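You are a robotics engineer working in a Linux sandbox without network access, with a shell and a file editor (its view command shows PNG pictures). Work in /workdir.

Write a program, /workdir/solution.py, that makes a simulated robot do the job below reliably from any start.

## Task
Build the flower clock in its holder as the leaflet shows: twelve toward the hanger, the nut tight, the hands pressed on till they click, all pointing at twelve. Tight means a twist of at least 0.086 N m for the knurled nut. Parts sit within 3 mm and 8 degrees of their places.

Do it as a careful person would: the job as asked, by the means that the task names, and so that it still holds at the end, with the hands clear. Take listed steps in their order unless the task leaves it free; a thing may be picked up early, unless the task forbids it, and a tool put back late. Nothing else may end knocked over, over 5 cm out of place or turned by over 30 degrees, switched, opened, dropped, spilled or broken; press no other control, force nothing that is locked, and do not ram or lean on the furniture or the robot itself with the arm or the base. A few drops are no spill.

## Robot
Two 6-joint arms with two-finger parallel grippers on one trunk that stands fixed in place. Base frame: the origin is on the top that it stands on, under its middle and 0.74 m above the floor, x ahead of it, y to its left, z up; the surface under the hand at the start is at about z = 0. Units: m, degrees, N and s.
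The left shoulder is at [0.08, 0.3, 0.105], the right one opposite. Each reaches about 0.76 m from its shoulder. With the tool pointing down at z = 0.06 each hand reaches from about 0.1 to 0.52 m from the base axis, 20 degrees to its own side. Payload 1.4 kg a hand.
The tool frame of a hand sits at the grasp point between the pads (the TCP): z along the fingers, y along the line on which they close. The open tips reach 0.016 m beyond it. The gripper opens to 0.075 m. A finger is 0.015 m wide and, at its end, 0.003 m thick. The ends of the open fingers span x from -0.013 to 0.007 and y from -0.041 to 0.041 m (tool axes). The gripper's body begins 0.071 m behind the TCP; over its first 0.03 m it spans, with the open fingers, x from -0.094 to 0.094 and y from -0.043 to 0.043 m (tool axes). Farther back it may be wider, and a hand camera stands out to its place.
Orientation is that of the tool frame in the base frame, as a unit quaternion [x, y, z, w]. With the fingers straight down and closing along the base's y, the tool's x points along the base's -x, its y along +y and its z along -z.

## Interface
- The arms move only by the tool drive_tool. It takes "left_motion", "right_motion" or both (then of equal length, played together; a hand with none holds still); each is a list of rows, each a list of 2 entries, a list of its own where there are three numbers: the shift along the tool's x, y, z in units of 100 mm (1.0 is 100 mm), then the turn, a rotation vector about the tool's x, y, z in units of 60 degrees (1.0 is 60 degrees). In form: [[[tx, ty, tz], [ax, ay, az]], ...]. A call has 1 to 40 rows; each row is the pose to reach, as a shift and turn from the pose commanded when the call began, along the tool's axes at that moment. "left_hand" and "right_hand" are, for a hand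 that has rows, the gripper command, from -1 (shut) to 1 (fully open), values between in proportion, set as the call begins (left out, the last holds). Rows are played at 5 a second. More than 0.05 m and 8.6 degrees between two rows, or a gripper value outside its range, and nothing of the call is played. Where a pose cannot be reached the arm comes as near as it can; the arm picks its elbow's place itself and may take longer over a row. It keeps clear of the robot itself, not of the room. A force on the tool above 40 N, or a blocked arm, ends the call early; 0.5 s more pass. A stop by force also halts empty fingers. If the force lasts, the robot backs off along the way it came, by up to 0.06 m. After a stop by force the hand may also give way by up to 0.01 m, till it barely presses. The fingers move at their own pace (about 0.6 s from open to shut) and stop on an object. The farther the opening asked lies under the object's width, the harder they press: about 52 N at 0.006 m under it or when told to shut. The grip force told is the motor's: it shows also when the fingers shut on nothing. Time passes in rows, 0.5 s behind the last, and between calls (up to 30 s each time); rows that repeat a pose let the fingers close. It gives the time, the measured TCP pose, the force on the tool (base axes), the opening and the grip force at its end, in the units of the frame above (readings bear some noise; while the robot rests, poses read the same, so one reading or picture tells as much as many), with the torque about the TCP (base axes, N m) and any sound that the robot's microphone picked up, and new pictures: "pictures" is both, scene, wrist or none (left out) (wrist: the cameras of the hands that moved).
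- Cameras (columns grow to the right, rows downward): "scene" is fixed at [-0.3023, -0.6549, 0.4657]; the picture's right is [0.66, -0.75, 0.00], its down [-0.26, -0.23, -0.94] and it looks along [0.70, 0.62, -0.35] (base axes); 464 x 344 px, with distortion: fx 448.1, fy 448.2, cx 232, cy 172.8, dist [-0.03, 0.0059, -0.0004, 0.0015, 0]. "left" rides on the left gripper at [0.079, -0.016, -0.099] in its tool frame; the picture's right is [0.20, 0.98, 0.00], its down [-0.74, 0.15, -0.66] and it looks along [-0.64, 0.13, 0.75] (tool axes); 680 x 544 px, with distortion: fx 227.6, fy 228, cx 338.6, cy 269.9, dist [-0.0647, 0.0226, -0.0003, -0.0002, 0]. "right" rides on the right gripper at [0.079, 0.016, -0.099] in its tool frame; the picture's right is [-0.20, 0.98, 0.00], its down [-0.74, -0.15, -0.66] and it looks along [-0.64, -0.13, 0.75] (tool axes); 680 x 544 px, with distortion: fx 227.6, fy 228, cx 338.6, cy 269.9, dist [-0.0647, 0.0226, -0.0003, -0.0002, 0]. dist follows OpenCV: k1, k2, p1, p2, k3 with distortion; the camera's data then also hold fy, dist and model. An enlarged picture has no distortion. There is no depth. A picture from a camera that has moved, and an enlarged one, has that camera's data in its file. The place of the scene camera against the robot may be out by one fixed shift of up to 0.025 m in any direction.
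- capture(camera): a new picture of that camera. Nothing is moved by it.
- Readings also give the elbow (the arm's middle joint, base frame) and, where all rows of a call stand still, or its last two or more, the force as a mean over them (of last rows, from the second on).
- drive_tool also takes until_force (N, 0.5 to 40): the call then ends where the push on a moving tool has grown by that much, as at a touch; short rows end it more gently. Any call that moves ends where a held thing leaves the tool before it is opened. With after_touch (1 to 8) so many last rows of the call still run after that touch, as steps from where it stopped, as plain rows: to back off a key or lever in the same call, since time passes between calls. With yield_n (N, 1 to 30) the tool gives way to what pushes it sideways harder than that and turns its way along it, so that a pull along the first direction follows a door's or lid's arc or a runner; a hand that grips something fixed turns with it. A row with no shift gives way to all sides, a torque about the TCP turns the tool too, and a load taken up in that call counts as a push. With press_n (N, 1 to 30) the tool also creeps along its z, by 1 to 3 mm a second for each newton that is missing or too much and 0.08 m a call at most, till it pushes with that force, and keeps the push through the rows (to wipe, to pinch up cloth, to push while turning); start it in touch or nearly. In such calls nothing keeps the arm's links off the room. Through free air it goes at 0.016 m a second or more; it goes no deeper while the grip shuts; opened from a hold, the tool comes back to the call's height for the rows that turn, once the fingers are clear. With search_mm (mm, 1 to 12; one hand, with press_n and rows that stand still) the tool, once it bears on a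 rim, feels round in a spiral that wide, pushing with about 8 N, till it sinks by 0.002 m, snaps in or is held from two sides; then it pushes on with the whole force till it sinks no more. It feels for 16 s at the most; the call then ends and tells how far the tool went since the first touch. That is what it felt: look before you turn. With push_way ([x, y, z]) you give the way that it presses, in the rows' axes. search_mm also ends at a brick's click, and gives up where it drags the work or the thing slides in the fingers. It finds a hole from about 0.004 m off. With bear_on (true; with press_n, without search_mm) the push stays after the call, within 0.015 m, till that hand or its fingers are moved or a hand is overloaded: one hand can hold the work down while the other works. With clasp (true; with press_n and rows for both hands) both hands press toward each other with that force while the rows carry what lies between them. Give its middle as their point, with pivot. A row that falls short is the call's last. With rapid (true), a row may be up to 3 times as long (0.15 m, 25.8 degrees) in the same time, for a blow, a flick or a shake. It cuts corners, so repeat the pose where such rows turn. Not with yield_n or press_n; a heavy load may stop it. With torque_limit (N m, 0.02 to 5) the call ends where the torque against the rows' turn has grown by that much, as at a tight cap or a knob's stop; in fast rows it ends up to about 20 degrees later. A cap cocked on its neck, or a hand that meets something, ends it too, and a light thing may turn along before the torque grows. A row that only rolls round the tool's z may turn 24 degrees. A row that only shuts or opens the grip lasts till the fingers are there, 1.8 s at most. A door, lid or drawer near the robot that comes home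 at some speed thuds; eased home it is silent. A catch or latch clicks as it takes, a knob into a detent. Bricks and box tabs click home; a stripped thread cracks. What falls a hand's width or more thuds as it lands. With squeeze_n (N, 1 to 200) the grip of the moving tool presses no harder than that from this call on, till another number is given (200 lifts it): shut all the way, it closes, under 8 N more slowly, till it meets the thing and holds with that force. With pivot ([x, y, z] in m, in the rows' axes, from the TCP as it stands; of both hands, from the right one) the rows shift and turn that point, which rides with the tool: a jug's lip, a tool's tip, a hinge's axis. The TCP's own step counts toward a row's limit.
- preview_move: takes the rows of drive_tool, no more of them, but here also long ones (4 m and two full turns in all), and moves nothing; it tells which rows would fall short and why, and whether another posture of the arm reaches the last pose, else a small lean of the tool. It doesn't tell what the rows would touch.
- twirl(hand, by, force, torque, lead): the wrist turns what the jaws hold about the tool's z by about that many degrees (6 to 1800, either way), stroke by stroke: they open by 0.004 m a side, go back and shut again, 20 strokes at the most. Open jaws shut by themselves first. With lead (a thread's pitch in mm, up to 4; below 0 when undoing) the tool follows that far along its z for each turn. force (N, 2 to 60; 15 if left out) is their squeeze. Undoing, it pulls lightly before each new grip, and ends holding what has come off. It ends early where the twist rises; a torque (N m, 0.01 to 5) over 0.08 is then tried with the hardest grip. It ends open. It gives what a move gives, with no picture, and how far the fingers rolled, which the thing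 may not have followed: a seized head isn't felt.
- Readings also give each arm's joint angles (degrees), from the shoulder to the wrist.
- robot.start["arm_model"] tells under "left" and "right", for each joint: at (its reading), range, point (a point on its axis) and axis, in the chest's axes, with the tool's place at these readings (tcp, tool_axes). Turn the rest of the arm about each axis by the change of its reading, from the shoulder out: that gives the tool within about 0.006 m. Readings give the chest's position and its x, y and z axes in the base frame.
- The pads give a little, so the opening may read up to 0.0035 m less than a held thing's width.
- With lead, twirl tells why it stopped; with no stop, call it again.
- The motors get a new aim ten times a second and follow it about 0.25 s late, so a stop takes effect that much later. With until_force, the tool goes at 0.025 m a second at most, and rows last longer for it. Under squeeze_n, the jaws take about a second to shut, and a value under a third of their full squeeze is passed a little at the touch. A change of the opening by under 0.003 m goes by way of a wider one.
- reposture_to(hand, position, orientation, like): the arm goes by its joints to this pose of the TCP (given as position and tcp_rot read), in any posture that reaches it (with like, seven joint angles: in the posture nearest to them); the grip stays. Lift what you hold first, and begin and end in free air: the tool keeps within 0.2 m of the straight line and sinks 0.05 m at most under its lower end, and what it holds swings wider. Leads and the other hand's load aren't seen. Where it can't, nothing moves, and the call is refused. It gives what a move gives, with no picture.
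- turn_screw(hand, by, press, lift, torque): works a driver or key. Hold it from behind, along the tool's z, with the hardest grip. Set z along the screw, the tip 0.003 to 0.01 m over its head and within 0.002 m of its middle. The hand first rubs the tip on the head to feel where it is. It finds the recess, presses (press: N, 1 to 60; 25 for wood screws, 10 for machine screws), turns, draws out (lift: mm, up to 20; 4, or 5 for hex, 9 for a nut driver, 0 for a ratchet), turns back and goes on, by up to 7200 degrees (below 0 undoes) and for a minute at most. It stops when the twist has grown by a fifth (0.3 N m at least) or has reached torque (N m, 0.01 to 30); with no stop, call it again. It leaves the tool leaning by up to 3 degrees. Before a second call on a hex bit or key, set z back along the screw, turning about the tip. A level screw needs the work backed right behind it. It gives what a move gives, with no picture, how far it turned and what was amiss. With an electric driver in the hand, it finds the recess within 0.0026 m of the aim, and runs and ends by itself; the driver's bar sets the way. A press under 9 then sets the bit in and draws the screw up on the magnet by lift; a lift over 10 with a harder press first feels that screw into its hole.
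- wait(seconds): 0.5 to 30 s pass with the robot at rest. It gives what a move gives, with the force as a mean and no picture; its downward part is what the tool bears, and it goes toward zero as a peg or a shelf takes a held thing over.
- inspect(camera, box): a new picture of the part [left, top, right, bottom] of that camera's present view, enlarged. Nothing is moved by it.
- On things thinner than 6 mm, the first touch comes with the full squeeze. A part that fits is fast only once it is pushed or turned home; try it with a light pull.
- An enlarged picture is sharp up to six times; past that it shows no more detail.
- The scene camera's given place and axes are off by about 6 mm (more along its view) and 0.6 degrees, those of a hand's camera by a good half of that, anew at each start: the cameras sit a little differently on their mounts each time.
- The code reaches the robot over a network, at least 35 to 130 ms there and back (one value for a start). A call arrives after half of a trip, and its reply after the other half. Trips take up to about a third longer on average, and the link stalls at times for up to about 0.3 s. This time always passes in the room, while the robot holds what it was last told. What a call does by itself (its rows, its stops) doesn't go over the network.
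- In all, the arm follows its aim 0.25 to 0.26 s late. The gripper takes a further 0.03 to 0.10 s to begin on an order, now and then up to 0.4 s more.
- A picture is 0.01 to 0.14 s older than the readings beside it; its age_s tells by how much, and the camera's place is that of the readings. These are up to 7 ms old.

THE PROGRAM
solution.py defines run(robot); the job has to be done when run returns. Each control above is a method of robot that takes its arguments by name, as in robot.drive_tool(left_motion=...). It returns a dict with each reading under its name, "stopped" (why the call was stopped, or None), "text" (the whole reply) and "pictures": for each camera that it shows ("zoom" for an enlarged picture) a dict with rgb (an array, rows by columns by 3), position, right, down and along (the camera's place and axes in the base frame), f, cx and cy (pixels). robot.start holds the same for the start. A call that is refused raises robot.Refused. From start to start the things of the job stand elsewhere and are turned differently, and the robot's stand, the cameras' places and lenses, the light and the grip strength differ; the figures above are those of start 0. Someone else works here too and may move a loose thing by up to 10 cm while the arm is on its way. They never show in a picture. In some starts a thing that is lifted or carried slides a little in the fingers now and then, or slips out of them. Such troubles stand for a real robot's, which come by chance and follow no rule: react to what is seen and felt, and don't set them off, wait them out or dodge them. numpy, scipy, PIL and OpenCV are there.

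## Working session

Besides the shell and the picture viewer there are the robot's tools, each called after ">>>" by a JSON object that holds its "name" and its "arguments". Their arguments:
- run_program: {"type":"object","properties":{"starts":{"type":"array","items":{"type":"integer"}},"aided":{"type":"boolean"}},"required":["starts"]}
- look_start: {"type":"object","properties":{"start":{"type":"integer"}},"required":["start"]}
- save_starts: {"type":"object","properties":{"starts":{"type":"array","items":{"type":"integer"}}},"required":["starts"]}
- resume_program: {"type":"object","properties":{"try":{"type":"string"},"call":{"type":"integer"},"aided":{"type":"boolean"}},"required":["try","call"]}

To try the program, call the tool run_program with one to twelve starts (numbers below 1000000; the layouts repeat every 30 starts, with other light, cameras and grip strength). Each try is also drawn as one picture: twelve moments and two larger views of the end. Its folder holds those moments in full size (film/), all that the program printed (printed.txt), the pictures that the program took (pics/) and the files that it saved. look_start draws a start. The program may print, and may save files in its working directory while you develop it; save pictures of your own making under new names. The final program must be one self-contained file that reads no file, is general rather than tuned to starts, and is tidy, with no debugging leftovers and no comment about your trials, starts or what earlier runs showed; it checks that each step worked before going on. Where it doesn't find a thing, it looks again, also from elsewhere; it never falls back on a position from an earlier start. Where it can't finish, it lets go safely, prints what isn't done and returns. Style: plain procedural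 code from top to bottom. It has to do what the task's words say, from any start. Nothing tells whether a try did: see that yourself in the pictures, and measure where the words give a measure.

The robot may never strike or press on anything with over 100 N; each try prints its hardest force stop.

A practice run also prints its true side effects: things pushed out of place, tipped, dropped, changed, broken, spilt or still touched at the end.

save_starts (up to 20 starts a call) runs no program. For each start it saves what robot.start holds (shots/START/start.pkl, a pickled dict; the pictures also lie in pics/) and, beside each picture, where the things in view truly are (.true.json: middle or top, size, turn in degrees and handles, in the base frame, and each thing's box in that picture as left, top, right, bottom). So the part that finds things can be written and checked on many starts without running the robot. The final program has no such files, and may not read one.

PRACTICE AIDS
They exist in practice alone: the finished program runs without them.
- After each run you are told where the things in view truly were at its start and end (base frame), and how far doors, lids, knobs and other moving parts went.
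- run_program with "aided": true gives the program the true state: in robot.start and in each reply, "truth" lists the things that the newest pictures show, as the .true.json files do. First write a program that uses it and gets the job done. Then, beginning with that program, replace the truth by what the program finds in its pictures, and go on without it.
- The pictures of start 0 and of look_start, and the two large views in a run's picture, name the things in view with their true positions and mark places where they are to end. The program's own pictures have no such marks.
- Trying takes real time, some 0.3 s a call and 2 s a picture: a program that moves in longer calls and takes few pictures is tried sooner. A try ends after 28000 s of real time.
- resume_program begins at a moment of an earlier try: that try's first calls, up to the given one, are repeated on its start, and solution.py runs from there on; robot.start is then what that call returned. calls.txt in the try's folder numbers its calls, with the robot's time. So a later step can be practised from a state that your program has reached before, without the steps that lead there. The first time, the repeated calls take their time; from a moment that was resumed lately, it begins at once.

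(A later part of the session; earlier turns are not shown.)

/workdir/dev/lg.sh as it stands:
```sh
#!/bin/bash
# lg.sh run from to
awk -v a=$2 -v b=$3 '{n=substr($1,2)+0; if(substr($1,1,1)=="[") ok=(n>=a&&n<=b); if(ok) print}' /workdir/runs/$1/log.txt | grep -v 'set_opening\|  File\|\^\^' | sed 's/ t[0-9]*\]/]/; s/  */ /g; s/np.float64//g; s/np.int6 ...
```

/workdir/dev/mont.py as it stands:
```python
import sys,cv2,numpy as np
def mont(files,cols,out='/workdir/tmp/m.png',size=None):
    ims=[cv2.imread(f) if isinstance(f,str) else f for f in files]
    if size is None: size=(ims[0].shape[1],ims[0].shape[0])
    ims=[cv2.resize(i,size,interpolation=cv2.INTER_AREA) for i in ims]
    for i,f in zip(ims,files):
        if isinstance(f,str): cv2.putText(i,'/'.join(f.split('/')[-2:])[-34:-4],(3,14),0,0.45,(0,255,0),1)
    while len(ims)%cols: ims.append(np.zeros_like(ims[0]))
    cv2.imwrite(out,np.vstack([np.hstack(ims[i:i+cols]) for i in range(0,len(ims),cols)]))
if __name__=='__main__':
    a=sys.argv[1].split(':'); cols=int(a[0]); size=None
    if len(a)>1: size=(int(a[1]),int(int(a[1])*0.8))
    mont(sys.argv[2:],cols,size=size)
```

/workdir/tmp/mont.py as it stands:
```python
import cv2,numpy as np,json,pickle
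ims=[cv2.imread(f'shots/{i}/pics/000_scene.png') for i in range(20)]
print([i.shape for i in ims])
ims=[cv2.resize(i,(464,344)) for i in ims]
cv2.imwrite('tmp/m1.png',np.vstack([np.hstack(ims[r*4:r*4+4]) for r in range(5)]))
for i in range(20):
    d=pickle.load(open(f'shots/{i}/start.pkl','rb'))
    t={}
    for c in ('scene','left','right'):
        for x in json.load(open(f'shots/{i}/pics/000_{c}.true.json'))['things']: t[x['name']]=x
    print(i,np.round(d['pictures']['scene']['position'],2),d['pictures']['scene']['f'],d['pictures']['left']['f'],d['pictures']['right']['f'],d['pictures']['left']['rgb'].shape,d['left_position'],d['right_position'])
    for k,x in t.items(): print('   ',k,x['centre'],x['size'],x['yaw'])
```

>>> {"name": "run_program", "arguments": {"starts": [30,31,32,33,34,35,36,38,39,40,43,44], "aided": true}}

```text
start 30: the program ran to its end; ended at 325 s after 303 calls; force stops 0; side effects: none; picture: runs/017_start30/film.png
truly, at the start (base frame, m): steel hanger middle [0.291, 0.374, 0.021], turned -76.0 degrees; rubber gasket middle [0.399, 0.4, 0.021], turned -76.0 degrees; dial spacer middle [0.381, -0.286, 0.012], turned -74.0 degrees; flowered dial middle [0.326, 0.254, 0.064], turned -76.0 degrees; brass washer middle [0.304, -0.25, 0.021], turned -82.0 degrees; knurled nut middle [0.244, -0.258, 0.024], turned -82.0 degrees; hour hand middle [0.28, -0.309, 0.023], turned -82.0 degrees; minute hand middle [0.295, -0.368, 0.023], turned -82.0 degrees; second hand middle [0.305, -0.427, 0.023], turned -82.0 degrees; dial board middle [0.348, 0.311, 0.034], turned -76.0 degrees; hands board middle [0.315, -0.335, 0.012], turned -82.0 degrees; clock movement middle [0.355, -0.01, 0.067], turned -90.0 degrees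; clock leaflet middle [0.604, -0.068, 0.133], turned -87.0 degrees; clock holder middle [0.355, -0.01, 0.024], turned -90.0 degrees; cork block middle [0.615, 0.61, 0.018], turned -102.0 degrees; cd spindle middle [0.625, -0.63, 0.043], turned 90.0 degrees
truly, at the end (base frame, m): steel hanger middle [0.374, -0.009, 0.057], turned -90.0 degrees; dial spacer middle [0.381, -0.286, 0.012], turned -74.0 degrees; flowered dial middle [0.326, 0.254, 0.064], turned -76.0 degrees; knurled nut middle [0.244, -0.258, 0.024], turned -82.0 degrees; hour hand middle [0.28, -0.309, 0.023], turned -82.0 degrees; minute hand middle [0.295, -0.368, 0.023], turned -82.0 degrees; second hand middle [0.305, -0.427, 0.023], turned -82.0 degrees; hands board middle [0.315, -0.335, 0.012], turned -82.0 degrees; dial board middle [0.348, 0.311, 0.034], turned -76.0 degrees
MISHAP the dial spacer was missed by the fingers; retry dial spacer; MISHAP the dial spacer is not where it was; retry dial spacer; MISHAP the dial spacer is not where it was; retry dial spacer; EXC Unfinished('dial spacer')

start 31: the program ran to its end; ended at 405 s after 372 calls; force stops 0; side effects: none; picture: runs/017_start31/film.png
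truly, at the start (base frame, m): steel hanger middle [0.316, 0.408, 0.021], turned -117.0 degrees; rubber gasket middle [0.415, 0.358, 0.021], turned -117.0 degrees; dial spacer middle [0.47, -0.253, 0.012], turned -29.0 degrees; flowered dial middle [0.265, 0.293, 0.064], turned -117.0 degrees; brass washer middle [0.399, -0.175, 0.021], turned -90.0 degrees; knurled nut middle [0.339, -0.175, 0.024], turned -90.0 degrees; hour hand middle [0.368, -0.23, 0.023], turned -90.0 degrees; minute hand middle [0.376, -0.29, 0.023], turned -90.0 degrees; second hand middle [0.377, -0.35, 0.023], turned -90.0 degrees; hands board middle [0.4, -0.26, 0.012], turned -90.0 degrees; dial board middle [0.319, 0.322, 0.034], turned -117.0 degrees; clock movement middle [0.355, -0.01, 0.067], turned -90.0 degrees; clock holder middle [0.355, -0.01, 0.024], turned -90.0 degrees; clock leaflet middle [0.634, -0.022, 0.133], turned -90.0 degrees; cork block middle [0.615, 0.61, 0.018], turned -102.0 degrees; cd spindle middle [0.625, -0.63, 0.043], turned 90.0 degrees
truly, at the end (base frame, m): flowered dial middle [0.355, -0.011, 0.068], turned -89.0 degrees; brass washer middle [0.355, -0.011, 0.07], turned -62.0 degrees; knurled nut middle [0.355, -0.01, 0.08], turned -74.0 degrees; clock movement middle [0.355, -0.01, 0.067], turned -90.0 degrees; clock holder middle [0.355, -0.01, 0.024], turned -90.0 degrees; dial board middle [0.319, 0.322, 0.034], turned -117.0 degrees; clock leaflet middle [0.634, -0.022, 0.133], turned -90.0 degrees; hands board middle [0.4, -0.26, 0.012], turned -90.0 degrees
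spac@195 nuton@372 EXC Unfinished('neither hand can stand straight over the shaft')

start 32: the program ran to its end; ended at 389 s after 346 calls; force stops 0; side effects: none; picture: runs/017_start32/film.png
truly, at the start (base frame, m): steel hanger middle [0.329, 0.452, 0.021], turned -120.0 degrees; rubber gasket middle [0.425, 0.396, 0.021], turned -120.0 degrees; dial spacer middle [0.228, 0.003, 0.004], turned -65.0 degrees; flowered dial middle [0.271, 0.341, 0.064], turned -120.0 degrees; brass washer middle [0.368, -0.203, 0.021], turned -111.0 degrees; knurled nut middle [0.312, -0.182, 0.024], turned -111.0 degrees; hour hand middle [0.32, -0.243, 0.023], turned -111.0 degrees; minute hand middle [0.305, -0.302, 0.023], turned -111.0 degrees; second hand middle [0.285, -0.359, 0.023], turned -111.0 degrees; hands board middle [0.338, -0.283, 0.012], turned -111.0 degrees; dial board middle [0.327, 0.366, 0.034], turned -120.0 degrees; clock movement middle [0.355, 0.04, 0.067], turned -90.0 degrees; clock holder middle [0.355, 0.04, 0.024], turned -90.0 degrees; clock leaflet middle [0.608, 0.001, 0.133], turned -93.0 degrees; cd spindle middle [0.625, -0.58, 0.043], turned 90.0 degrees; cork block middle [0.615, 0.66, 0.018], turned -102.0 degrees
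truly, at the end (base frame, m): flowered dial middle [0.355, 0.04, 0.068], turned -93.0 degrees; brass washer middle [0.355, 0.04, 0.07], turned -100.0 degrees; knurled nut middle [0.355, 0.04, 0.08], turned -91.0 degrees; hour hand middle [0.319, -0.243, 0.023], turned -111.0 degrees; minute hand middle [0.305, -0.302, 0.023], turned -111.0 degrees; second hand middle [0.285, -0.358, 0.023], turned -110.0 degrees; clock movement middle [0.355, 0.04, 0.067], turned -90.0 degrees; clock holder middle [0.355, 0.04, 0.024], turned -90.0 degrees; dial board middle [0.327, 0.367, 0.034], turned -120.0 degrees; clock leaflet middle [0.608, 0.001, 0.133], turned -93.0 degrees; hands board middle [0.338, -0.282, 0.012], turned -111.0 degrees
spac@184 nuton@346 EXC Unfinished('neither hand can stand straight over the shaft')

start 33: the program ran to its end; ended at 1064 s after 782 calls; force stops 0; side effects: clock hour is still touched; picture: runs/017_start33/film.png
truly, at the start (base frame, m): steel hanger middle [0.364, 0.446, 0.021], turned -127.0 degrees; rubber gasket middle [0.453, 0.379, 0.021], turned -127.0 degrees; dial spacer middle [0.462, -0.002, 0.004], turned 97.0 degrees; flowered dial middle [0.294, 0.343, 0.064], turned -127.0 degrees; brass washer middle [0.332, -0.166, 0.021], turned -67.0 degrees; knurled nut middle [0.276, -0.189, 0.024], turned -67.0 degrees; hour hand middle [0.324, -0.229, 0.023], turned -67.0 degrees; minute hand middle [0.354, -0.281, 0.023], turned -67.0 degrees; second hand middle [0.379, -0.336, 0.023], turned -67.0 degrees; hands board middle [0.365, -0.244, 0.012], turned -67.0 degrees; dial board middle [0.352, 0.362, 0.034], turned -127.0 degrees; clock movement middle [0.355, 0.09, 0.067], turned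 -90.0 degrees; clock holder middle [0.355, 0.09, 0.024], turned -90.0 degrees; clock leaflet middle [0.632, 0.084, 0.133], turned -91.0 degrees; cd spindle middle [0.625, -0.53, 0.043], turned 90.0 degrees
truly, at the end (base frame, m): flowered dial middle [0.356, 0.088, 0.094], turned -88.0 degrees; brass washer middle [0.356, 0.089, 0.095], turned -29.0 degrees; knurled nut middle [0.356, 0.088, 0.1], turned -62.0 degrees; hour hand middle [0.355, 0.088, 0.118], turned -96.0 degrees; minute hand middle [0.354, -0.281, 0.023], turned -67.0 degrees; second hand middle [0.379, -0.336, 0.023], turned -67.0 degrees; clock movement middle [0.356, 0.088, 0.092], turned -86.0 degrees; clock holder middle [0.355, 0.09, 0.024], turned -90.0 degrees; clock leaflet middle [0.632, 0.084, 0.133], turned -91.0 degrees; dial board middle [0.352, 0.362, 0.034], turned -127.0 degrees; hands board middle [0.365, -0.244, 0.012], turned -67.0 degrees
spac@206 nuton@356 nut@579 retry hour hand; EXC Unfinished("the left arm can't reach where it has to go")

start 34: the program ran to its end; ended at 251 s after 229 calls; force stops 0; side effects: none; picture: runs/017_start34/film.png
truly, at the start (base frame, m): steel hanger middle [0.328, 0.301, 0.021], turned -83.0 degrees; rubber gasket middle [0.438, 0.314, 0.021], turned -83.0 degrees; dial spacer middle [0.324, -0.146, 0.004], turned 64.0 degrees; flowered dial middle [0.349, 0.178, 0.064], turned -83.0 degrees; brass washer middle [0.324, -0.242, 0.021], turned -78.0 degrees; knurled nut middle [0.266, -0.255, 0.024], turned -78.0 degrees; hour hand middle [0.305, -0.303, 0.023], turned -78.0 degrees; minute hand middle [0.324, -0.36, 0.023], turned -78.0 degrees; second hand middle [0.338, -0.418, 0.023], turned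 -78.0 degrees; dial board middle [0.377, 0.231, 0.034], turned -83.0 degrees; hands board middle [0.342, -0.326, 0.012], turned -78.0 degrees; clock movement middle [0.355, -0.01, 0.067], turned -90.0 degrees; clock holder middle [0.355, -0.01, 0.024], turned -90.0 degrees; clock leaflet middle [0.629, 0.072, 0.133], turned -90.0 degrees; cork block middle [0.615, 0.61, 0.018], turned -102.0 degrees; cd spindle middle [0.625, -0.63, 0.043], turned 90.0 degrees
truly, at the end (base frame, m): steel hanger middle [0.374, -0.009, 0.057], turned -90.0 degrees; rubber gasket middle [0.355, -0.009, 0.058], turned -130.0 degrees; dial spacer middle [0.324, -0.146, 0.004], turned 64.0 degrees; flowered dial middle [0.348, 0.177, 0.064], turned -88.0 degrees; knurled nut middle [0.266, -0.255, 0.024], turned -78.0 degrees; hour hand middle [0.305, -0.303, 0.023], turned -78.0 degrees; minute hand middle [0.324, -0.36, 0.023], turned -78.0 degrees; second hand middle [0.338, -0.418, 0.023], turned -78.0 degrees; dial board middle [0.377, 0.231, 0.034], turned -83.0 degrees; clock movement middle [0.355, -0.009, 0.067], turned -90.0 degrees; clock holder middle [0.355, -0.01, 0.024], turned -90.0 degrees; hands board middle [0.342, -0.326, 0.012], turned -78.0 degrees; clock leaflet middle [0.629, 0.072, 0.133], turned -90.0 degrees
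MISHAP the dial spacer was missed by the fingers; retry dial spacer; MISHAP the dial spacer was missed by the fingers; retry dial spacer; MISHAP the dial spacer was missed by the fingers; retry dial spacer; EXC Unfinished('dial spacer')

start 35: the program ran to its end; ended at 248 s after 213 calls; force stops 0; side effects: none; picture: runs/017_start35/film.png
truly, at the start (base frame, m): steel hanger middle [0.351, 0.586, 0.021], turned -120.0 degrees; rubber gasket middle [0.447, 0.531, 0.021], turned -120.0 degrees; dial spacer middle [0.171, -0.044, 0.004], turned -156.0 degrees; flowered dial middle [0.294, 0.474, 0.064], turned -120.0 degrees; brass washer middle [0.376, 0.02, 0.021], turned -85.0 degrees; knurled nut middle [0.317, 0.015, 0.024], turned -85.0 degrees; hour hand middle [0.35, -0.037, 0.023], turned -85.0 degrees; minute hand middle [0.362, -0.096, 0.023], turned -85.0 degrees; second hand middle [0.368, -0.156, 0.023], turned -85.0 degrees; dial board middle [0.35, 0.5, 0.034], turned -120.0 degrees; hands board middle [0.384, -0.064, 0.012], turned -85.0 degrees; cd spindle middle [0.625, -0.43, 0.043], turned 90.0 degrees; clock movement middle [0.355, 0.19, 0.067], turned -90.0 degrees; clock holder middle [0.355, 0.19, 0.024], turned -90.0 degrees
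truly, at the end (base frame, m): steel hanger middle [0.373, 0.191, 0.057], turned -90.0 degrees; dial spacer middle [0.354, 0.19, 0.064], turned -96.0 degrees; flowered dial middle [0.294, 0.474, 0.064], turned -120.0 degrees; brass washer middle [0.376, 0.02, 0.021], turned -85.0 degrees; knurled nut middle [0.317, 0.015, 0.024], turned -85.0 degrees; hour hand middle [0.35, -0.037, 0.023], turned -85.0 degrees; minute hand middle [0.362, -0.096, 0.023], turned -85.0 degrees; second hand middle [0.368, -0.156, 0.023], turned -85.0 degrees; dial board middle [0.35, 0.5, 0.034], turned -120.0 degrees; clock movement middle [0.354, 0.19, 0.067], turned -90.0 degrees; clock holder middle [0.355, 0.19, 0.024], turned -90.0 degrees
spac@198 EXC Unfinished('the right arm has no clear way')

start 36: the program ran to its end; ended at 1208 s after 735 calls; force stops 0; side effects: clock hour is still touched; picture: runs/017_start36/film.png
truly, at the start (base frame, m): steel hanger middle [0.303, 0.427, 0.021], turned -102.0 degrees; rubber gasket middle [0.412, 0.405, 0.021], turned -102.0 degrees; dial spacer middle [0.375, -0.145, 0.012], turned 137.0 degrees; flowered dial middle [0.284, 0.303, 0.064], turned -102.0 degrees; brass washer middle [0.279, -0.182, 0.021], turned -79.0 degrees; knurled nut middle [0.22, -0.194, 0.024], turned -79.0 degrees; hour hand middle [0.258, -0.242, 0.023], turned -79.0 degrees; minute hand middle [0.277, -0.3, 0.023], turned -79.0 degrees; second hand middle [0.289, -0.358, 0.023], turned -79.0 degrees; dial board middle [0.328, 0.345, 0.034], turned -102.0 degrees; hands board middle [0.295, -0.266, 0.012], turned -79.0 degrees; clock movement middle [0.305, 0.04, 0.067], turned -90.0 degrees; clock holder middle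 [0.305, 0.04, 0.024], turned -90.0 degrees; clock leaflet middle [0.562, -0.046, 0.133], turned -85.0 degrees; cd spindle middle [0.575, -0.58, 0.043], turned 90.0 degrees; cork block middle [0.565, 0.66, 0.018], turned -102.0 degrees
truly, at the end (base frame, m): flowered dial middle [0.305, 0.04, 0.068], turned -92.0 degrees; brass washer middle [0.305, 0.04, 0.069], turned -72.0 degrees; knurled nut middle [0.305, 0.04, 0.074], turned -78.0 degrees; hour hand middle [0.31, 0.041, 0.095], turned -90.0 degrees; minute hand middle [0.277, -0.3, 0.023], turned -79.0 degrees; second hand middle [0.289, -0.358, 0.023], turned -79.0 degrees; clock movement middle [0.305, 0.04, 0.067], turned -91.0 degrees; clock holder middle [0.305, 0.04, 0.024], turned -90.0 degrees; dial board middle [0.328, 0.346, 0.034], turned -102.0 degrees; clock leaflet middle [0.562, -0.046, 0.133], turned -85.0 degrees; hands board middle [0.295, -0.266, 0.012], turned -79.0 degrees
spac@187 nuton@352 nut@591 EXC Unfinished("the right arm can't reach where it has to go")

start 38: the program ran to its end; ended at 1370 s after 988 calls; force stops 0; side effects: none; picture: runs/017_start38/film.png
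truly, at the start (base frame, m): steel hanger middle [0.274, 0.351, 0.021], turned -98.0 degrees; rubber gasket middle [0.384, 0.336, 0.021], turned -98.0 degrees; dial spacer middle [0.304, -0.403, 0.004], turned 166.0 degrees; flowered dial middle [0.262, 0.227, 0.064], turned -98.0 degrees; brass washer middle [0.303, -0.099, 0.021], turned -86.0 degrees; knurled nut middle [0.243, -0.103, 0.024], turned -86.0 degrees; minute hand middle [0.286, -0.215, 0.023], turned -86.0 degrees; second hand middle [0.291, -0.275, 0.023], turned -86.0 degrees; dial board middle [0.304, 0.271, 0.034], turned -98.0 degrees; hands board middle [0.308, -0.184, 0.012], turned -86.0 degrees; clock leaflet middle [0.567, 0.094, 0.133], turned -96.0 degrees; clock movement middle [0.305, 0.04, 0.067], turned -90.0 degrees; clock holder middle [0.305, 0.04, 0.024], turned -90.0 degrees; cd spindle middle [0.575, -0.58, 0.043], turned 90.0 degrees; cork block middle [0.565, 0.66, 0.018], turned -102.0 degrees
truly, at the end (base frame, m): flowered dial middle [0.305, 0.039, 0.068], turned -92.0 degrees; brass washer middle [0.305, 0.04, 0.07], turned -85.0 degrees; knurled nut middle [0.305, 0.04, 0.074], turned -87.0 degrees; hour hand middle [0.318, 0.04, 0.082], turned -90.0 degrees; minute hand middle [0.323, 0.051, 0.07], turned 75.0 degrees; second hand middle [0.292, -0.275, 0.023], turned -86.0 degrees; clock movement middle [0.305, 0.04, 0.067], turned -90.0 degrees; clock holder middle [0.305, 0.04, 0.024], turned -90.0 degrees; hands board middle [0.309, -0.183, 0.012], turned -86.0 degrees; dial board middle [0.303, 0.27, 0.034], turned -98.0 degrees; clock leaflet middle [0.567, 0.094, 0.133], turned -96.0 degrees; cd spindle middle [0.575, -0.58, 0.043], turned 90.0 degrees
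spac@211 nuton@369 nut@585 retry hour hand; retry minute hand; retry minute hand; retry minute hand; EXC Unfinished('minute hand')

start 39: the program ran to its end; ended at 209 s after 203 calls; force stops 0; side effects: none; picture: runs/017_start39/film.png
truly, at the start (base frame, m): steel hanger middle [0.261, 0.586, 0.021], turned -81.0 degrees; rubber gasket middle [0.37, 0.604, 0.021], turned -81.0 degrees; dial spacer middle [0.124, -0.038, 0.004], turned 149.0 degrees; flowered dial middle [0.287, 0.463, 0.064], turned -81.0 degrees; brass washer middle [0.371, -0.042, 0.021], turned -88.0 degrees; knurled nut middle [0.311, -0.044, 0.024], turned -88.0 degrees; hour hand middle [0.342, -0.098, 0.023], turned -88.0 degrees; minute hand middle [0.351, -0.157, 0.023], turned -88.0 degrees; second hand middle [0.355, -0.217, 0.023], turned -88.0 degrees; clock movement middle [0.355, 0.19, 0.067], turned -90.0 degrees; clock holder middle [0.355, 0.19, 0.024], turned -90.0 degrees; clock leaflet middle [0.604, 0.249, 0.133], turned -93.0 degrees; hands board middle [0.375, -0.127, 0.012], turned -88.0 degrees; dial board middle [0.313, 0.518, 0.034], turned -81.0 degrees; cd spindle middle [0.625, -0.43, 0.043], turned 90.0 degrees
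truly, at the end (base frame, m): steel hanger middle [0.373, 0.191, 0.057], turned -90.0 degrees; dial spacer middle [0.354, 0.19, 0.064], turned -122.0 degrees; flowered dial middle [0.287, 0.463, 0.064], turned -81.0 degrees; brass washer middle [0.371, -0.042, 0.021], turned -88.0 degrees; knurled nut middle [0.311, -0.044, 0.024], turned -88.0 degrees; hour hand middle [0.342, -0.098, 0.023], turned -88.0 degrees; minute hand middle [0.351, -0.157, 0.023], turned -88.0 degrees; dial board middle [0.313, 0.519, 0.034], turned -80.0 degrees; clock movement middle [0.354, 0.19, 0.067], turned -90.0 degrees; clock holder middle [0.355, 0.19, 0.024], turned -90.0 degrees; hands board middle [0.375, -0.127, 0.012], turned -88.0 degrees
spac@190 EXC Unfinished('the right arm has no clear way')

start 40: the program ran to its end; ended at 418 s after 343 calls; force stops 0; side effects: none; picture: runs/017_start40/film.png
truly, at the start (base frame, m): steel hanger middle [0.301, 0.351, 0.021], turned -91.0 degrees; rubber gasket middle [0.412, 0.35, 0.021], turned -91.0 degrees; dial spacer middle [0.222, -0.068, 0.004], turned 39.0 degrees; flowered dial middle [0.306, 0.226, 0.064], turned -91.0 degrees; brass washer middle [0.335, -0.208, 0.021], turned -114.0 degrees; knurled nut middle [0.28, -0.183, 0.024], turned -114.0 degrees; hour hand middle [0.284, -0.245, 0.023], turned -114.0 degrees; minute hand middle [0.266, -0.303, 0.023], turned -114.0 degrees; second hand middle [0.243, -0.358, 0.023], turned -114.0 degrees; dial board middle [0.341, 0.276, 0.034], turned -91.0 degrees; hands board middle [0.301, -0.285, 0.012], turned -114.0 degrees; clock movement middle [0.305, 0.04, 0.067], turned -90.0 degrees; clock holder middle [0.305, 0.04, 0.024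], turned -90.0 degrees; clock leaflet middle [0.57, 0.051, 0.133], turned -89.0 degrees; cd spindle middle [0.575, -0.58, 0.043], turned 90.0 degrees; cork block middle [0.565, 0.66, 0.018], turned -102.0 degrees
truly, at the end (base frame, m): dial spacer middle [0.304, 0.04, 0.064], turned 58.0 degrees; flowered dial middle [0.305, 0.04, 0.068], turned -37.0 degrees; knurled nut middle [0.28, -0.183, 0.024], turned -114.0 degrees; hour hand middle [0.284, -0.245, 0.023], turned -114.0 degrees; minute hand middle [0.266, -0.303, 0.023], turned -114.0 degrees; second hand middle [0.243, -0.358, 0.023], turned -114.0 degrees; clock movement middle [0.305, 0.04, 0.067], turned -90.0 degrees; clock holder middle [0.305, 0.04, 0.024], turned -90.0 degrees; clock leaflet middle [0.57, 0.051, 0.133], turned -89.0 degrees; hands board middle [0.301, -0.285, 0.012], turned -114.0 degrees; dial board middle [0.341, 0.276, 0.034], turned -91.0 degrees; cd spindle middle [0.575, -0.58, 0.043], turned 90.0 degrees
spac@190 MISHAP the brass washer slipped out of the fingers; retry brass washer; MISHAP the brass washer is not where it was; retry brass washer; MISHAP the brass washer is not where it was; retry brass washer; EXC Unfinished('brass washer')

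start 43: the program ran to its end; ended at 1435 s after 1094 calls; force stops 0; side effects: clock second is still touched; picture: runs/017_start43/film.png
truly, at the start (base frame, m): steel hanger middle [0.27, 0.397, 0.021], turned -111.0 degrees; rubber gasket middle [0.374, 0.358, 0.021], turned -111.0 degrees; dial spacer middle [0.427, 0.112, 0.004], turned 17.0 degrees; flowered dial middle [0.231, 0.278, 0.064], turned -111.0 degrees; brass washer middle [0.332, -0.134, 0.021], turned -102.0 degrees; knurled nut middle [0.273, -0.121, 0.024], turned -102.0 degrees; hour hand middle [0.289, -0.181, 0.023], turned -102.0 degrees; minute hand middle [0.284, -0.241, 0.023], turned -102.0 degrees; second hand middle [0.272, -0.3, 0.023], turned -102.0 degrees; dial board middle [0.282, 0.313, 0.034], turned -111.0 degrees; hands board middle [0.314, -0.217, 0.012], turned -102.0 degrees; clock movement middle [0.305, 0.04, 0.067], turned -90.0 degrees; clock holder middle [0.305, 0.04, 0.024], turned -90.0 degrees; clock leaflet middle [0.583, 0.032, 0.133], turned -89.0 degrees; cd spindle middle [0.575, -0.58, 0.043], turned 90.0 degrees; cork block middle [0.565, 0.66, 0.018], turned -102.0 degrees
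truly, at the end (base frame, m): flowered dial middle [0.302, 0.035, 0.076], turned -65.0 degrees; brass washer middle [0.302, 0.035, 0.078], turned -62.0 degrees; knurled nut middle [0.302, 0.035, 0.082], turned -101.0 degrees; hour hand middle [0.314, 0.041, 0.09], turned -62.0 degrees; minute hand middle [0.32, 0.045, 0.096], turned -61.0 degrees; second hand middle [0.319, 0.038, 0.118], turned -94.0 degrees; clock movement middle [0.302, 0.035, 0.075], turned -62.0 degrees; clock holder middle [0.305, 0.04, 0.024], turned -90.0 degrees; clock leaflet middle [0.583, 0.032, 0.133], turned -89.0 degrees; hands board middle [0.314, -0.216, 0.012], turned -102.0 degrees; dial board middle [0.281, 0.312, 0.034], turned -111.0 degrees; cd spindle middle [0.575, -0.58, 0.043], turned 90.0 degrees
spac@196 nuton@391 nut@611 MISHAP the hour hand is not on its seat; retry hour hand; retry second hand; EXC Unfinished("the second hand won't go onto the shaft")

start 44: the program ran to its end; ended at 920 s after 702 calls; force stops 0; side effects: none; picture: runs/017_start44/film.png
truly, at the start (base frame, m): steel hanger middle [0.345, 0.478, 0.021], turned -116.0 degrees; rubber gasket middle [0.445, 0.43, 0.021], turned -116.0 degrees; dial spacer middle [0.272, -0.257, 0.01], turned 141.0 degrees; flowered dial middle [0.296, 0.363, 0.064], turned -116.0 degrees; brass washer middle [0.345, -0.094, 0.021], turned -73.0 degrees; knurled nut middle [0.287, -0.111, 0.024], turned -73.0 degrees; hour hand middle [0.331, -0.156, 0.023], turned -73.0 degrees; minute hand middle [0.355, -0.211, 0.023], turned -73.0 degrees; second hand middle [0.374, -0.268, 0.023], turned -73.0 degrees; dial board middle [0.349, 0.393, 0.034], turned -116.0 degrees; hands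 board middle [0.37, -0.175, 0.012], turned -73.0 degrees; clock movement middle [0.355, 0.09, 0.067], turned -90.0 degrees; clock holder middle [0.355, 0.09, 0.024], turned -90.0 degrees; cd spindle middle [0.625, -0.53, 0.043], turned 90.0 degrees; clock leaflet middle [0.634, 0.002, 0.133], turned -89.0 degrees
truly, at the end (base frame, m): flowered dial middle [0.355, 0.09, 0.068], turned -93.0 degrees; brass washer middle [0.355, 0.09, 0.07], turned -31.0 degrees; knurled nut middle [0.355, 0.09, 0.074], turned -87.0 degrees; hour hand middle [0.369, 0.09, 0.082], turned -90.0 degrees; minute hand middle [0.355, -0.211, 0.023], turned -73.0 degrees; second hand middle [0.374, -0.268, 0.023], turned -73.0 degrees; clock movement middle [0.355, 0.09, 0.067], turned -91.0 degrees; clock holder middle [0.355, 0.09, 0.024], turned -90.0 degrees; dial board middle [0.349, 0.393, 0.034], turned -116.0 degrees; hands board middle [0.37, -0.175, 0.012], turned -73.0 degrees; clock leaflet middle [0.634, 0.002, 0.133], turned -89.0 degrees
spac@193 nuton@379 nut@596 EXC Unfinished("the right arm can't reach where it has to go")
```

```bash
cd /workdir; grep -n "STEP\|MISHAP" runs/017_start30/log.txt | cut -c1-100; dev/lg.sh 017_start30 118 200 150 | grep -v "^\[[0-9]*\] study\|travel" | tail -42; dev/lg.sh 017_start34 118 165 150 | grep -v "^\[[0-9]*\] study\|travel" | tail -22
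```

```text
80:[112 t113] STEP steel hanger True xyz[ 0.18 -0.24 56.58] yaw0.1 tilt0.2
124:[165 t163] STEP rubber gasket True xyz[ 0.08  0.14 57.03] yaw-45.2 tilt0.1
142:[187 t195] MISHAP the dial spacer was missed by the fingers
214:[245 t258] MISHAP the dial spacer is not where it was
284:[303 t324] MISHAP the dial spacer is not where it was
[139] pic 139 l x5.0 M+96 gask+72/77/74
[141] trim L -> True miss[-0.27 0.24 0.43] gask xyz[ -0.63 0.63 107.72] yaw-45.2 tilt3.0 inhand[-0.24 0.48 16.71] w22.9
[146] sink L -> True dz-0.8 lag[ 0.02 1.28 -0.1 0.02 0.18 0.11] gask xyz[-0.7 1.03 83.15] yaw-45.2 tilt0.5 inhand[-0.24 0.48 16.71] w22.9
[148] pic 147 l x1.0 H+86 M+100 hB+73 dial-0
[148] pic 148 l x4.6 M+89 gask+80/82/82
[153] trim L -> False miss[ 0.62 -1.19 -0.03] gask xyz[ 0.69 -1.29 83.05] yaw-45.2 tilt0.4 inhand[-0.25 0.48 16.74] w22.9
[156] sink L -> True dz-2.9 lag[-0.05 1.09 -0.02 -0.02 -0.02 0. ] gask xyz[ 0.24 -0.96 74.13] yaw-45.2 tilt1.2 inhand[-0.25 0.48 16.74] w22.9
[157] pic 157 l x4.4 M+79 gask+91
[158] move L -> miss[ 1.1 -0.19 -2.27] rot[-0.13 0.09 0.15] gask xyz[ 1.1 -0.16 59.73] yaw-45.1 tilt0.2 inhand[-0.27 0.47 16.76] w22.9
[159] pic 159 l x4.1 M+98 gask+79/79/79
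[160] sink L -> True dz-0.3 lag[-0.14 0.98 -0.2 0.18 -0.13 -0.08] gask xyz[-0.41 -0.49 57.9 ] yaw-45.2 tilt0.4 inhand[-0.27 0.47 16.77] w22.9
[163] move L -> miss[-1.29 -0.38 0.44] rot[0.18 0.03 0.19] 
[165] pic 164 l x1.0 H+93 M-45 hB+74 dial-0 gask+52
[165] pic 165 l x5.9 M+96 gask+93
[165] let_go L gasket -> True xyz[ 0.08 0.14 57.03] yaw-45.2 tilt0.1 
[165] STEP gasket True xyz[ 0.08 0.14 57.03] yaw-45.2 tilt0.1
[165] TRUTH gasket: c[355. -9. 58.] z[0.057, 0.06] yaw-136.0 tilt0 
[165] choose_top_grip spacer -> ((0.44075379727530534), 'left', (-60), 10) 
[170] pic 169 l x1.0 H+76 dB+99 hB+71 dial+74 spac-17
[170] pic 170 l x4.7 spac+56/56/69
[171] move L -> miss[-0.3 -0.05 0.42] rot[ 0.07 -0.09 0.11] 
[173] pic 172 l x1.0 H+77 dB+100 hB+69 dial+76 spac-42
[173] pic 173 l x4.2 spac+47/67/75
[174] move L -> miss[-2.76 0.34 3.04] rot[ 0.2 0.39 -0.16] 
[175] pic 175 l x4.1 spac+44/67/67
[183] trim L -> False miss[-2.24 -0.03 2.65] 
[187] move L -> miss[-1.54 -0.42 -1.1 ] rot[0.18 0.04 0.13] 
[187] MISHAP the spacer was missed by the fingers
[187] TRUTH spacer: c[ 381. -286. 12.] z[0.008, 0.016] yaw-74.0 tilt0 
[192] pic 191 l x1.0 H+77 M-55 dB+77 hB+89 dial+76
[192] pic 192 l x3.6 spac-15
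[192] find_near L spacer -> False 
[193] pic 193 l x5.4 spac-50 spac-33
[193] find_near L spacer -> False 
[194] pic 194 l x5.6 spac-50 spac-29
[194] find_near L spacer -> False 
[194] find_loose spacer -> False 
[199] pic 198 l x1.0 H+69 M+63 dB+83 dial+90
[199] pic 199 l x5.7 spac-40 spac-50
[199] find_near L spacer -> False 
[200] pic 200 l x5.7 spac-22 spac-69
[200] find_near L spacer -> False 
[149] find_near L spacer -> False 
[150] pic 150 l x5.2 spac-63 spac-32
[150] find_near L spacer -> False 
[151] pic 151 l x5.4 spac-39 spac-19
[151] find_near L spacer -> False 
[151] find_loose spacer -> False 
[156] pic 155 l x1.0 H+79 M+78 dB+91 dial+75
[156] pic 156 l x5.7 spac-49 spac-50
[156] find_near L spacer -> False 
[157] pic 157 l x5.7 spac-54 spac-57
[157] find_near L spacer -> False 
[158] pic 158 l x5.6 spac-58 spac-26
[158] find_near L spacer -> False 
[158] find_loose spacer -> False 
[163] pic 162 l x1.0 H+90 M+64 dB+94 hB+94 dial+97
[163] pic 163 l x5.8 spac-46 spac-47
[163] find_near L spacer -> False 
[164] pic 164 l x5.7 spac+75
[164] find_near L spacer -> True 
[164] find_loose spacer -> True 
[164] search spacer (20 calls) -> 
[164] choose_top_grip spacer -> ((0.8104015289716474), 'left', (-75), 10) 
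```

```bash
cd /workdir && grep -B3 "find_near left dial spacer.*True\|find_near right dial spacer.*True" runs/017_start3[04]/log.txt | grep "pic.*spac+" | cut -c1-110; rm -f tmp/m.png; python3 dev/mont.py 3:453 runs/017_start30/v0170.jpg runs/017_start30/v0173.jpg runs/017_start30/v0200.jpg runs/017_start34/v0164.jpg runs/017_start34/v0150.jpg runs/017_start34/v0157.jpg
```

```text
runs/017_start30/log.txt-[14 t12]   pic 14 l x5.1 spac+72
runs/017_start30/log.txt-[240 t252]   pic 240 l x4.6 spac+90
runs/017_start30/log.txt-[298 t318]   pic 298 l x4.6 spac+77
runs/017_start34/log.txt-[14 t12]   pic 14 l x5.7 spac+71
runs/017_start34/log.txt-[164 t167]   pic 164 l x5.7 spac+75
runs/017_start34/log.txt-[207 t216]   pic 207 l x5.4 spac+71
```

View /workdir/tmp/m.png

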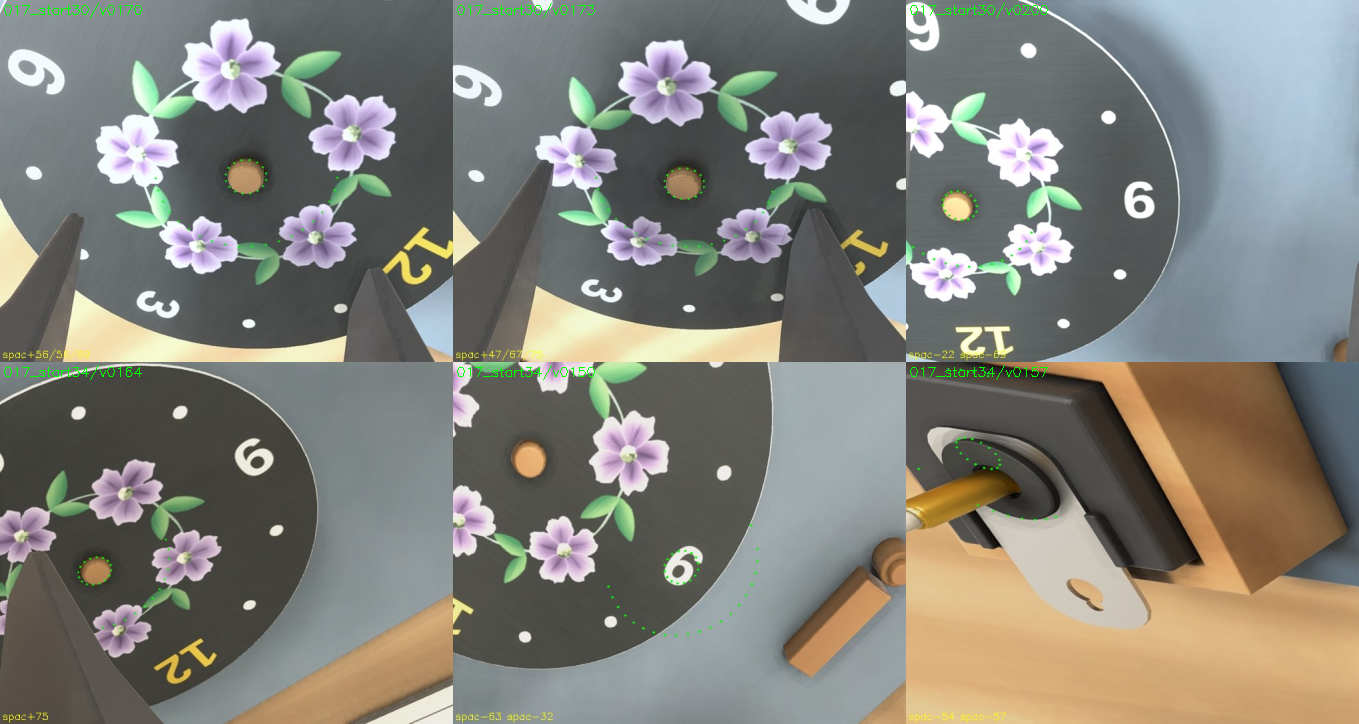

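```bash
cd /workdir && dev/lg.sh 017_start44 600 720 175 | grep -v "^\[[0-9]*\] study\|travel" | head -90
```

```text
[601] pic 601 l x1.0 H+93 M+58 dB+76 hB+66 dial+92
[601] dial_turn L -> -9.400955190426725 
[602] move L -> miss[-0.3 0.1 -0.29] rot[ 0.19 0.18 -0.01] 
[606] sink L -> False dz3.0 lag[-0.04 1.97 0.04 0.05 -0.18 -0.14] 
[608] swing L -> 
[609] move L -> miss[ 0.18 -1.24 0.27] rot[ 0.16 -0.31 0.07] 
[609] turn_dial L (12 calls) -> 
[610] pic 610 l x1.0 H+86 M-42 dB+62 hB+57 dial+94
[610] dial_turn L -> -5.547601491769347 
[610] TRUTH nut: c[355. 90. 74.] z[0.07, 0.078] yaw-88.0 tilt0 | dial: c[355. 90. 68.] z[0.068, 0.069] yaw-95.0 tilt0 | washer: c[355. 90. 69.] z[0.069, 0.07] yaw-33.0 tilt0 |
[614] pic 614 l x1.0 H+87 M-21 dB+92 hB+65 dial+94
[614] dial_turn L -> -5.577259393938786 
[615] move L -> miss[-0.67 0.85 -1.59] rot[ 0.01 0.51 -0.04] 
[618] sink L -> False dz3.3 lag[ 0.06 1.95 -0.19 0.24 -0.04 0.06] 
[620] swing L -> 
[621] move L -> miss[ 0.16 0.43 -0.75] rot[0.11 0.28 0.29] 
[621] turn_dial L (11 calls) -> 
[622] pic 622 l x1.0 H+82 M+63 dB+61 hB+62 dial+94
[622] dial_turn L -> -3.266431082403469 
[622] TRUTH nut: c[355. 90. 74.] z[0.07, 0.078] yaw-87.0 tilt0 | dial: c[355. 90. 68.] z[0.068, 0.069] yaw-93.0 tilt0 | washer: c[355. 90. 69.] z[0.069, 0.07] yaw-31.0 tilt0 |
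[626] pic 626 l x1.0 H+59 M-37 dB-22 hB+62 dial+88
[626] dial_turn L -> -3.5495314889084315 
[627] move L -> miss[ 0.4 0.75 -2.68] rot[-0.12 0.29 -0.11] 
[630] sink L -> False dz2.7 lag[ 0.06 1.87 -0.06 0.05 0.1 -0.08] 
[632] swing L -> 
[633] move L -> miss[-1.52 0.51 -0.24] rot[0.13 0.05 0.11] 
[633] turn_dial L (11 calls) -> 
[634] pic 634 l x1.0 H+79 M+63 dB+89 hB+64 dial+90
[634] dial_turn L -> -0.8188541154320337 
[634] TRUTH nut: c[355. 90. 74.] z[0.07, 0.078] yaw-85.0 tilt0 | dial: c[355. 90. 68.] z[0.068, 0.069] yaw-91.0 tilt0 | washer: c[355. 90. 70.] z[0.069, 0.07] yaw-29.0 tilt0 |
[636] move L -> miss[-0.9 0.69 -3.5 ] rot[ 0.17 0.59 -0.43] 
[637] swing L -> 
[638] pic 638 l x4.4 M+95 nut+42/98
[639] trim L -> True miss[ 0.51 -1.02 0.37] 
[641] CALL drive_tool stopped in row 5 (left hand): the torque grew by the amount asked; the commanded pose is now the measured one ['stopped in row 5 (left hand): the torque 
[642] swing L -> stopped in row 5 (left hand): the torque grew by the amount asked; the commanded pose is now the measured one 
[644] nut_stroke L -> stopped in row 5 (left hand): the torque grew by the amount asked; the commanded pose is now the measured one 
[645] pic 645 l x1.0 H+95 M-25 dB+88 hB+57 dial+91
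[645] dial_turn L -> -2.369907411626818 
[645] F [-0.5, 0.1, -0.5] [0.01, -0.01, -0.01] q6 24.231323937513647 xyz[-0.66 0.02 73.45] yaw-0.1 tilt0.8
[645] TRUTH nut: c[355. 90. 74.] z[0.07, 0.078] yaw-87.0 tilt0 | dial: c[355. 90. 68.] z[0.068, 0.069] yaw-93.0 tilt0 | washer: c[355. 90. 70.] z[0.069, 0.07] yaw-31.0 tilt0 
[646] move L -> miss[-0.43 0.92 -2.05] rot[ 0.03 0.64 -0.1 ] 
[646] choose_top_grip hour hand -> ((0.8799912525778584), 'right', 12, 20) 
[657] pic 656 r x1.0 H-47 M+75 dB-52 hB+100 dial-50 hour+86
[657] pic 657 r x4.8 hour+75/76/79
[658] move R -> miss[-2.11 -1.2 -2.69] rot[-0.23 0.33 -0.25] 
[660] pic 659 r x1.0 H-40 M+55 dB-29 hB+100 dial-38 hour+86
[660] pic 660 r x4.5 hour+33/67/72
[661] move R -> miss[-1.67 -0.35 -2.04] rot[-0.14 0.26 0.01] 
[662] pic 662 r x4.3 hour+70/66/70
[665] trim R -> True miss[-0.27 -0.03 -0.19] 
[668] pic 668 r x4.3 hour+71/75/73
[669] move R -> miss[-0.18 -0.1 -1.57] rot[-0. 0. 0.] hour xyz[ -34.92 -250.48 39.04] yaw16.6 tilt0.9 inhand[ 1.38 -0.16 18.27] w11.0
[670] pic 670 r x4.3 hour+76/77/77
[675] pic 674 r x1.0 H+90 M+70 dB+86 hB+71 dial+94
[675] pic 675 r x5.0 M+85 hour+63/70/74
[678] pic 677 r x1.0 H+81 M-35 dB+85 hB+72 dial+97
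[678] pic 678 r x5.0 M+95 hour+80/79/69
[680] trim R -> True miss[-0.27 0.32 -4.66] hour xyz[ -0.51 0.01 102.86] yaw0.1 tilt2.7 inhand[ 1.24 -0.14 17.73] w11.0
[684] sink R -> True dz-2.2 lag[-0.14 0.9 0.03 0.23 0.02 0.13] hour xyz[-0.63 1.08 86.82] yaw0.3 tilt1.2 inhand[ 1.24 -0.14 17.73] w11.0
[686] pic 685 r x1.0 H+84 dB+76 hB+69 dial+89
[686] pic 686 r x4.6 hour+59/65/71
[691] trim R -> False miss[0.94 0.63 4.22] hour xyz[ 0.94 0.65 89.84] yaw0.6 tilt5.6 inhand[ 1.17 -0.38 18.65] w11.0
[695] sink R -> True dz-1.3 lag[-0.07 0.94 0.17 -0.03 -0.03 0.04] hour xyz[ 0.71 0.8 80.69] yaw0.6 tilt6.7 inhand[ 1.17 -0.38 18.65] w11.0
[696] pic 696 r x4.5 M+100 hour+76/91
[699] CALL drive_tool None ['heard: snap']
[700] sink R -> False dz0.7 lag[-0.05 2.19 -1.43 0.89 -0.11 -0.15] hour xyz[ 0.45 0.45 79.21] yaw-0.5 tilt5.0 inhand[ 1.37 -0.11 18.91] w11.0
Traceback (most recent call last):
<run_path>.Unfinished: the R arm can't reach where it has to go
```

```bash
cd /workdir && rm -f tmp/m.png; python3 dev/mont.py 3:520 runs/017_start44/v0660.jpg runs/017_start44/v0670.jpg runs/017_start44/v0678.jpg runs/017_start44/v0686.jpg runs/017_start44/v0696.jpg runs/017_start44/v0657.jpg
```

```text
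(no output)
```

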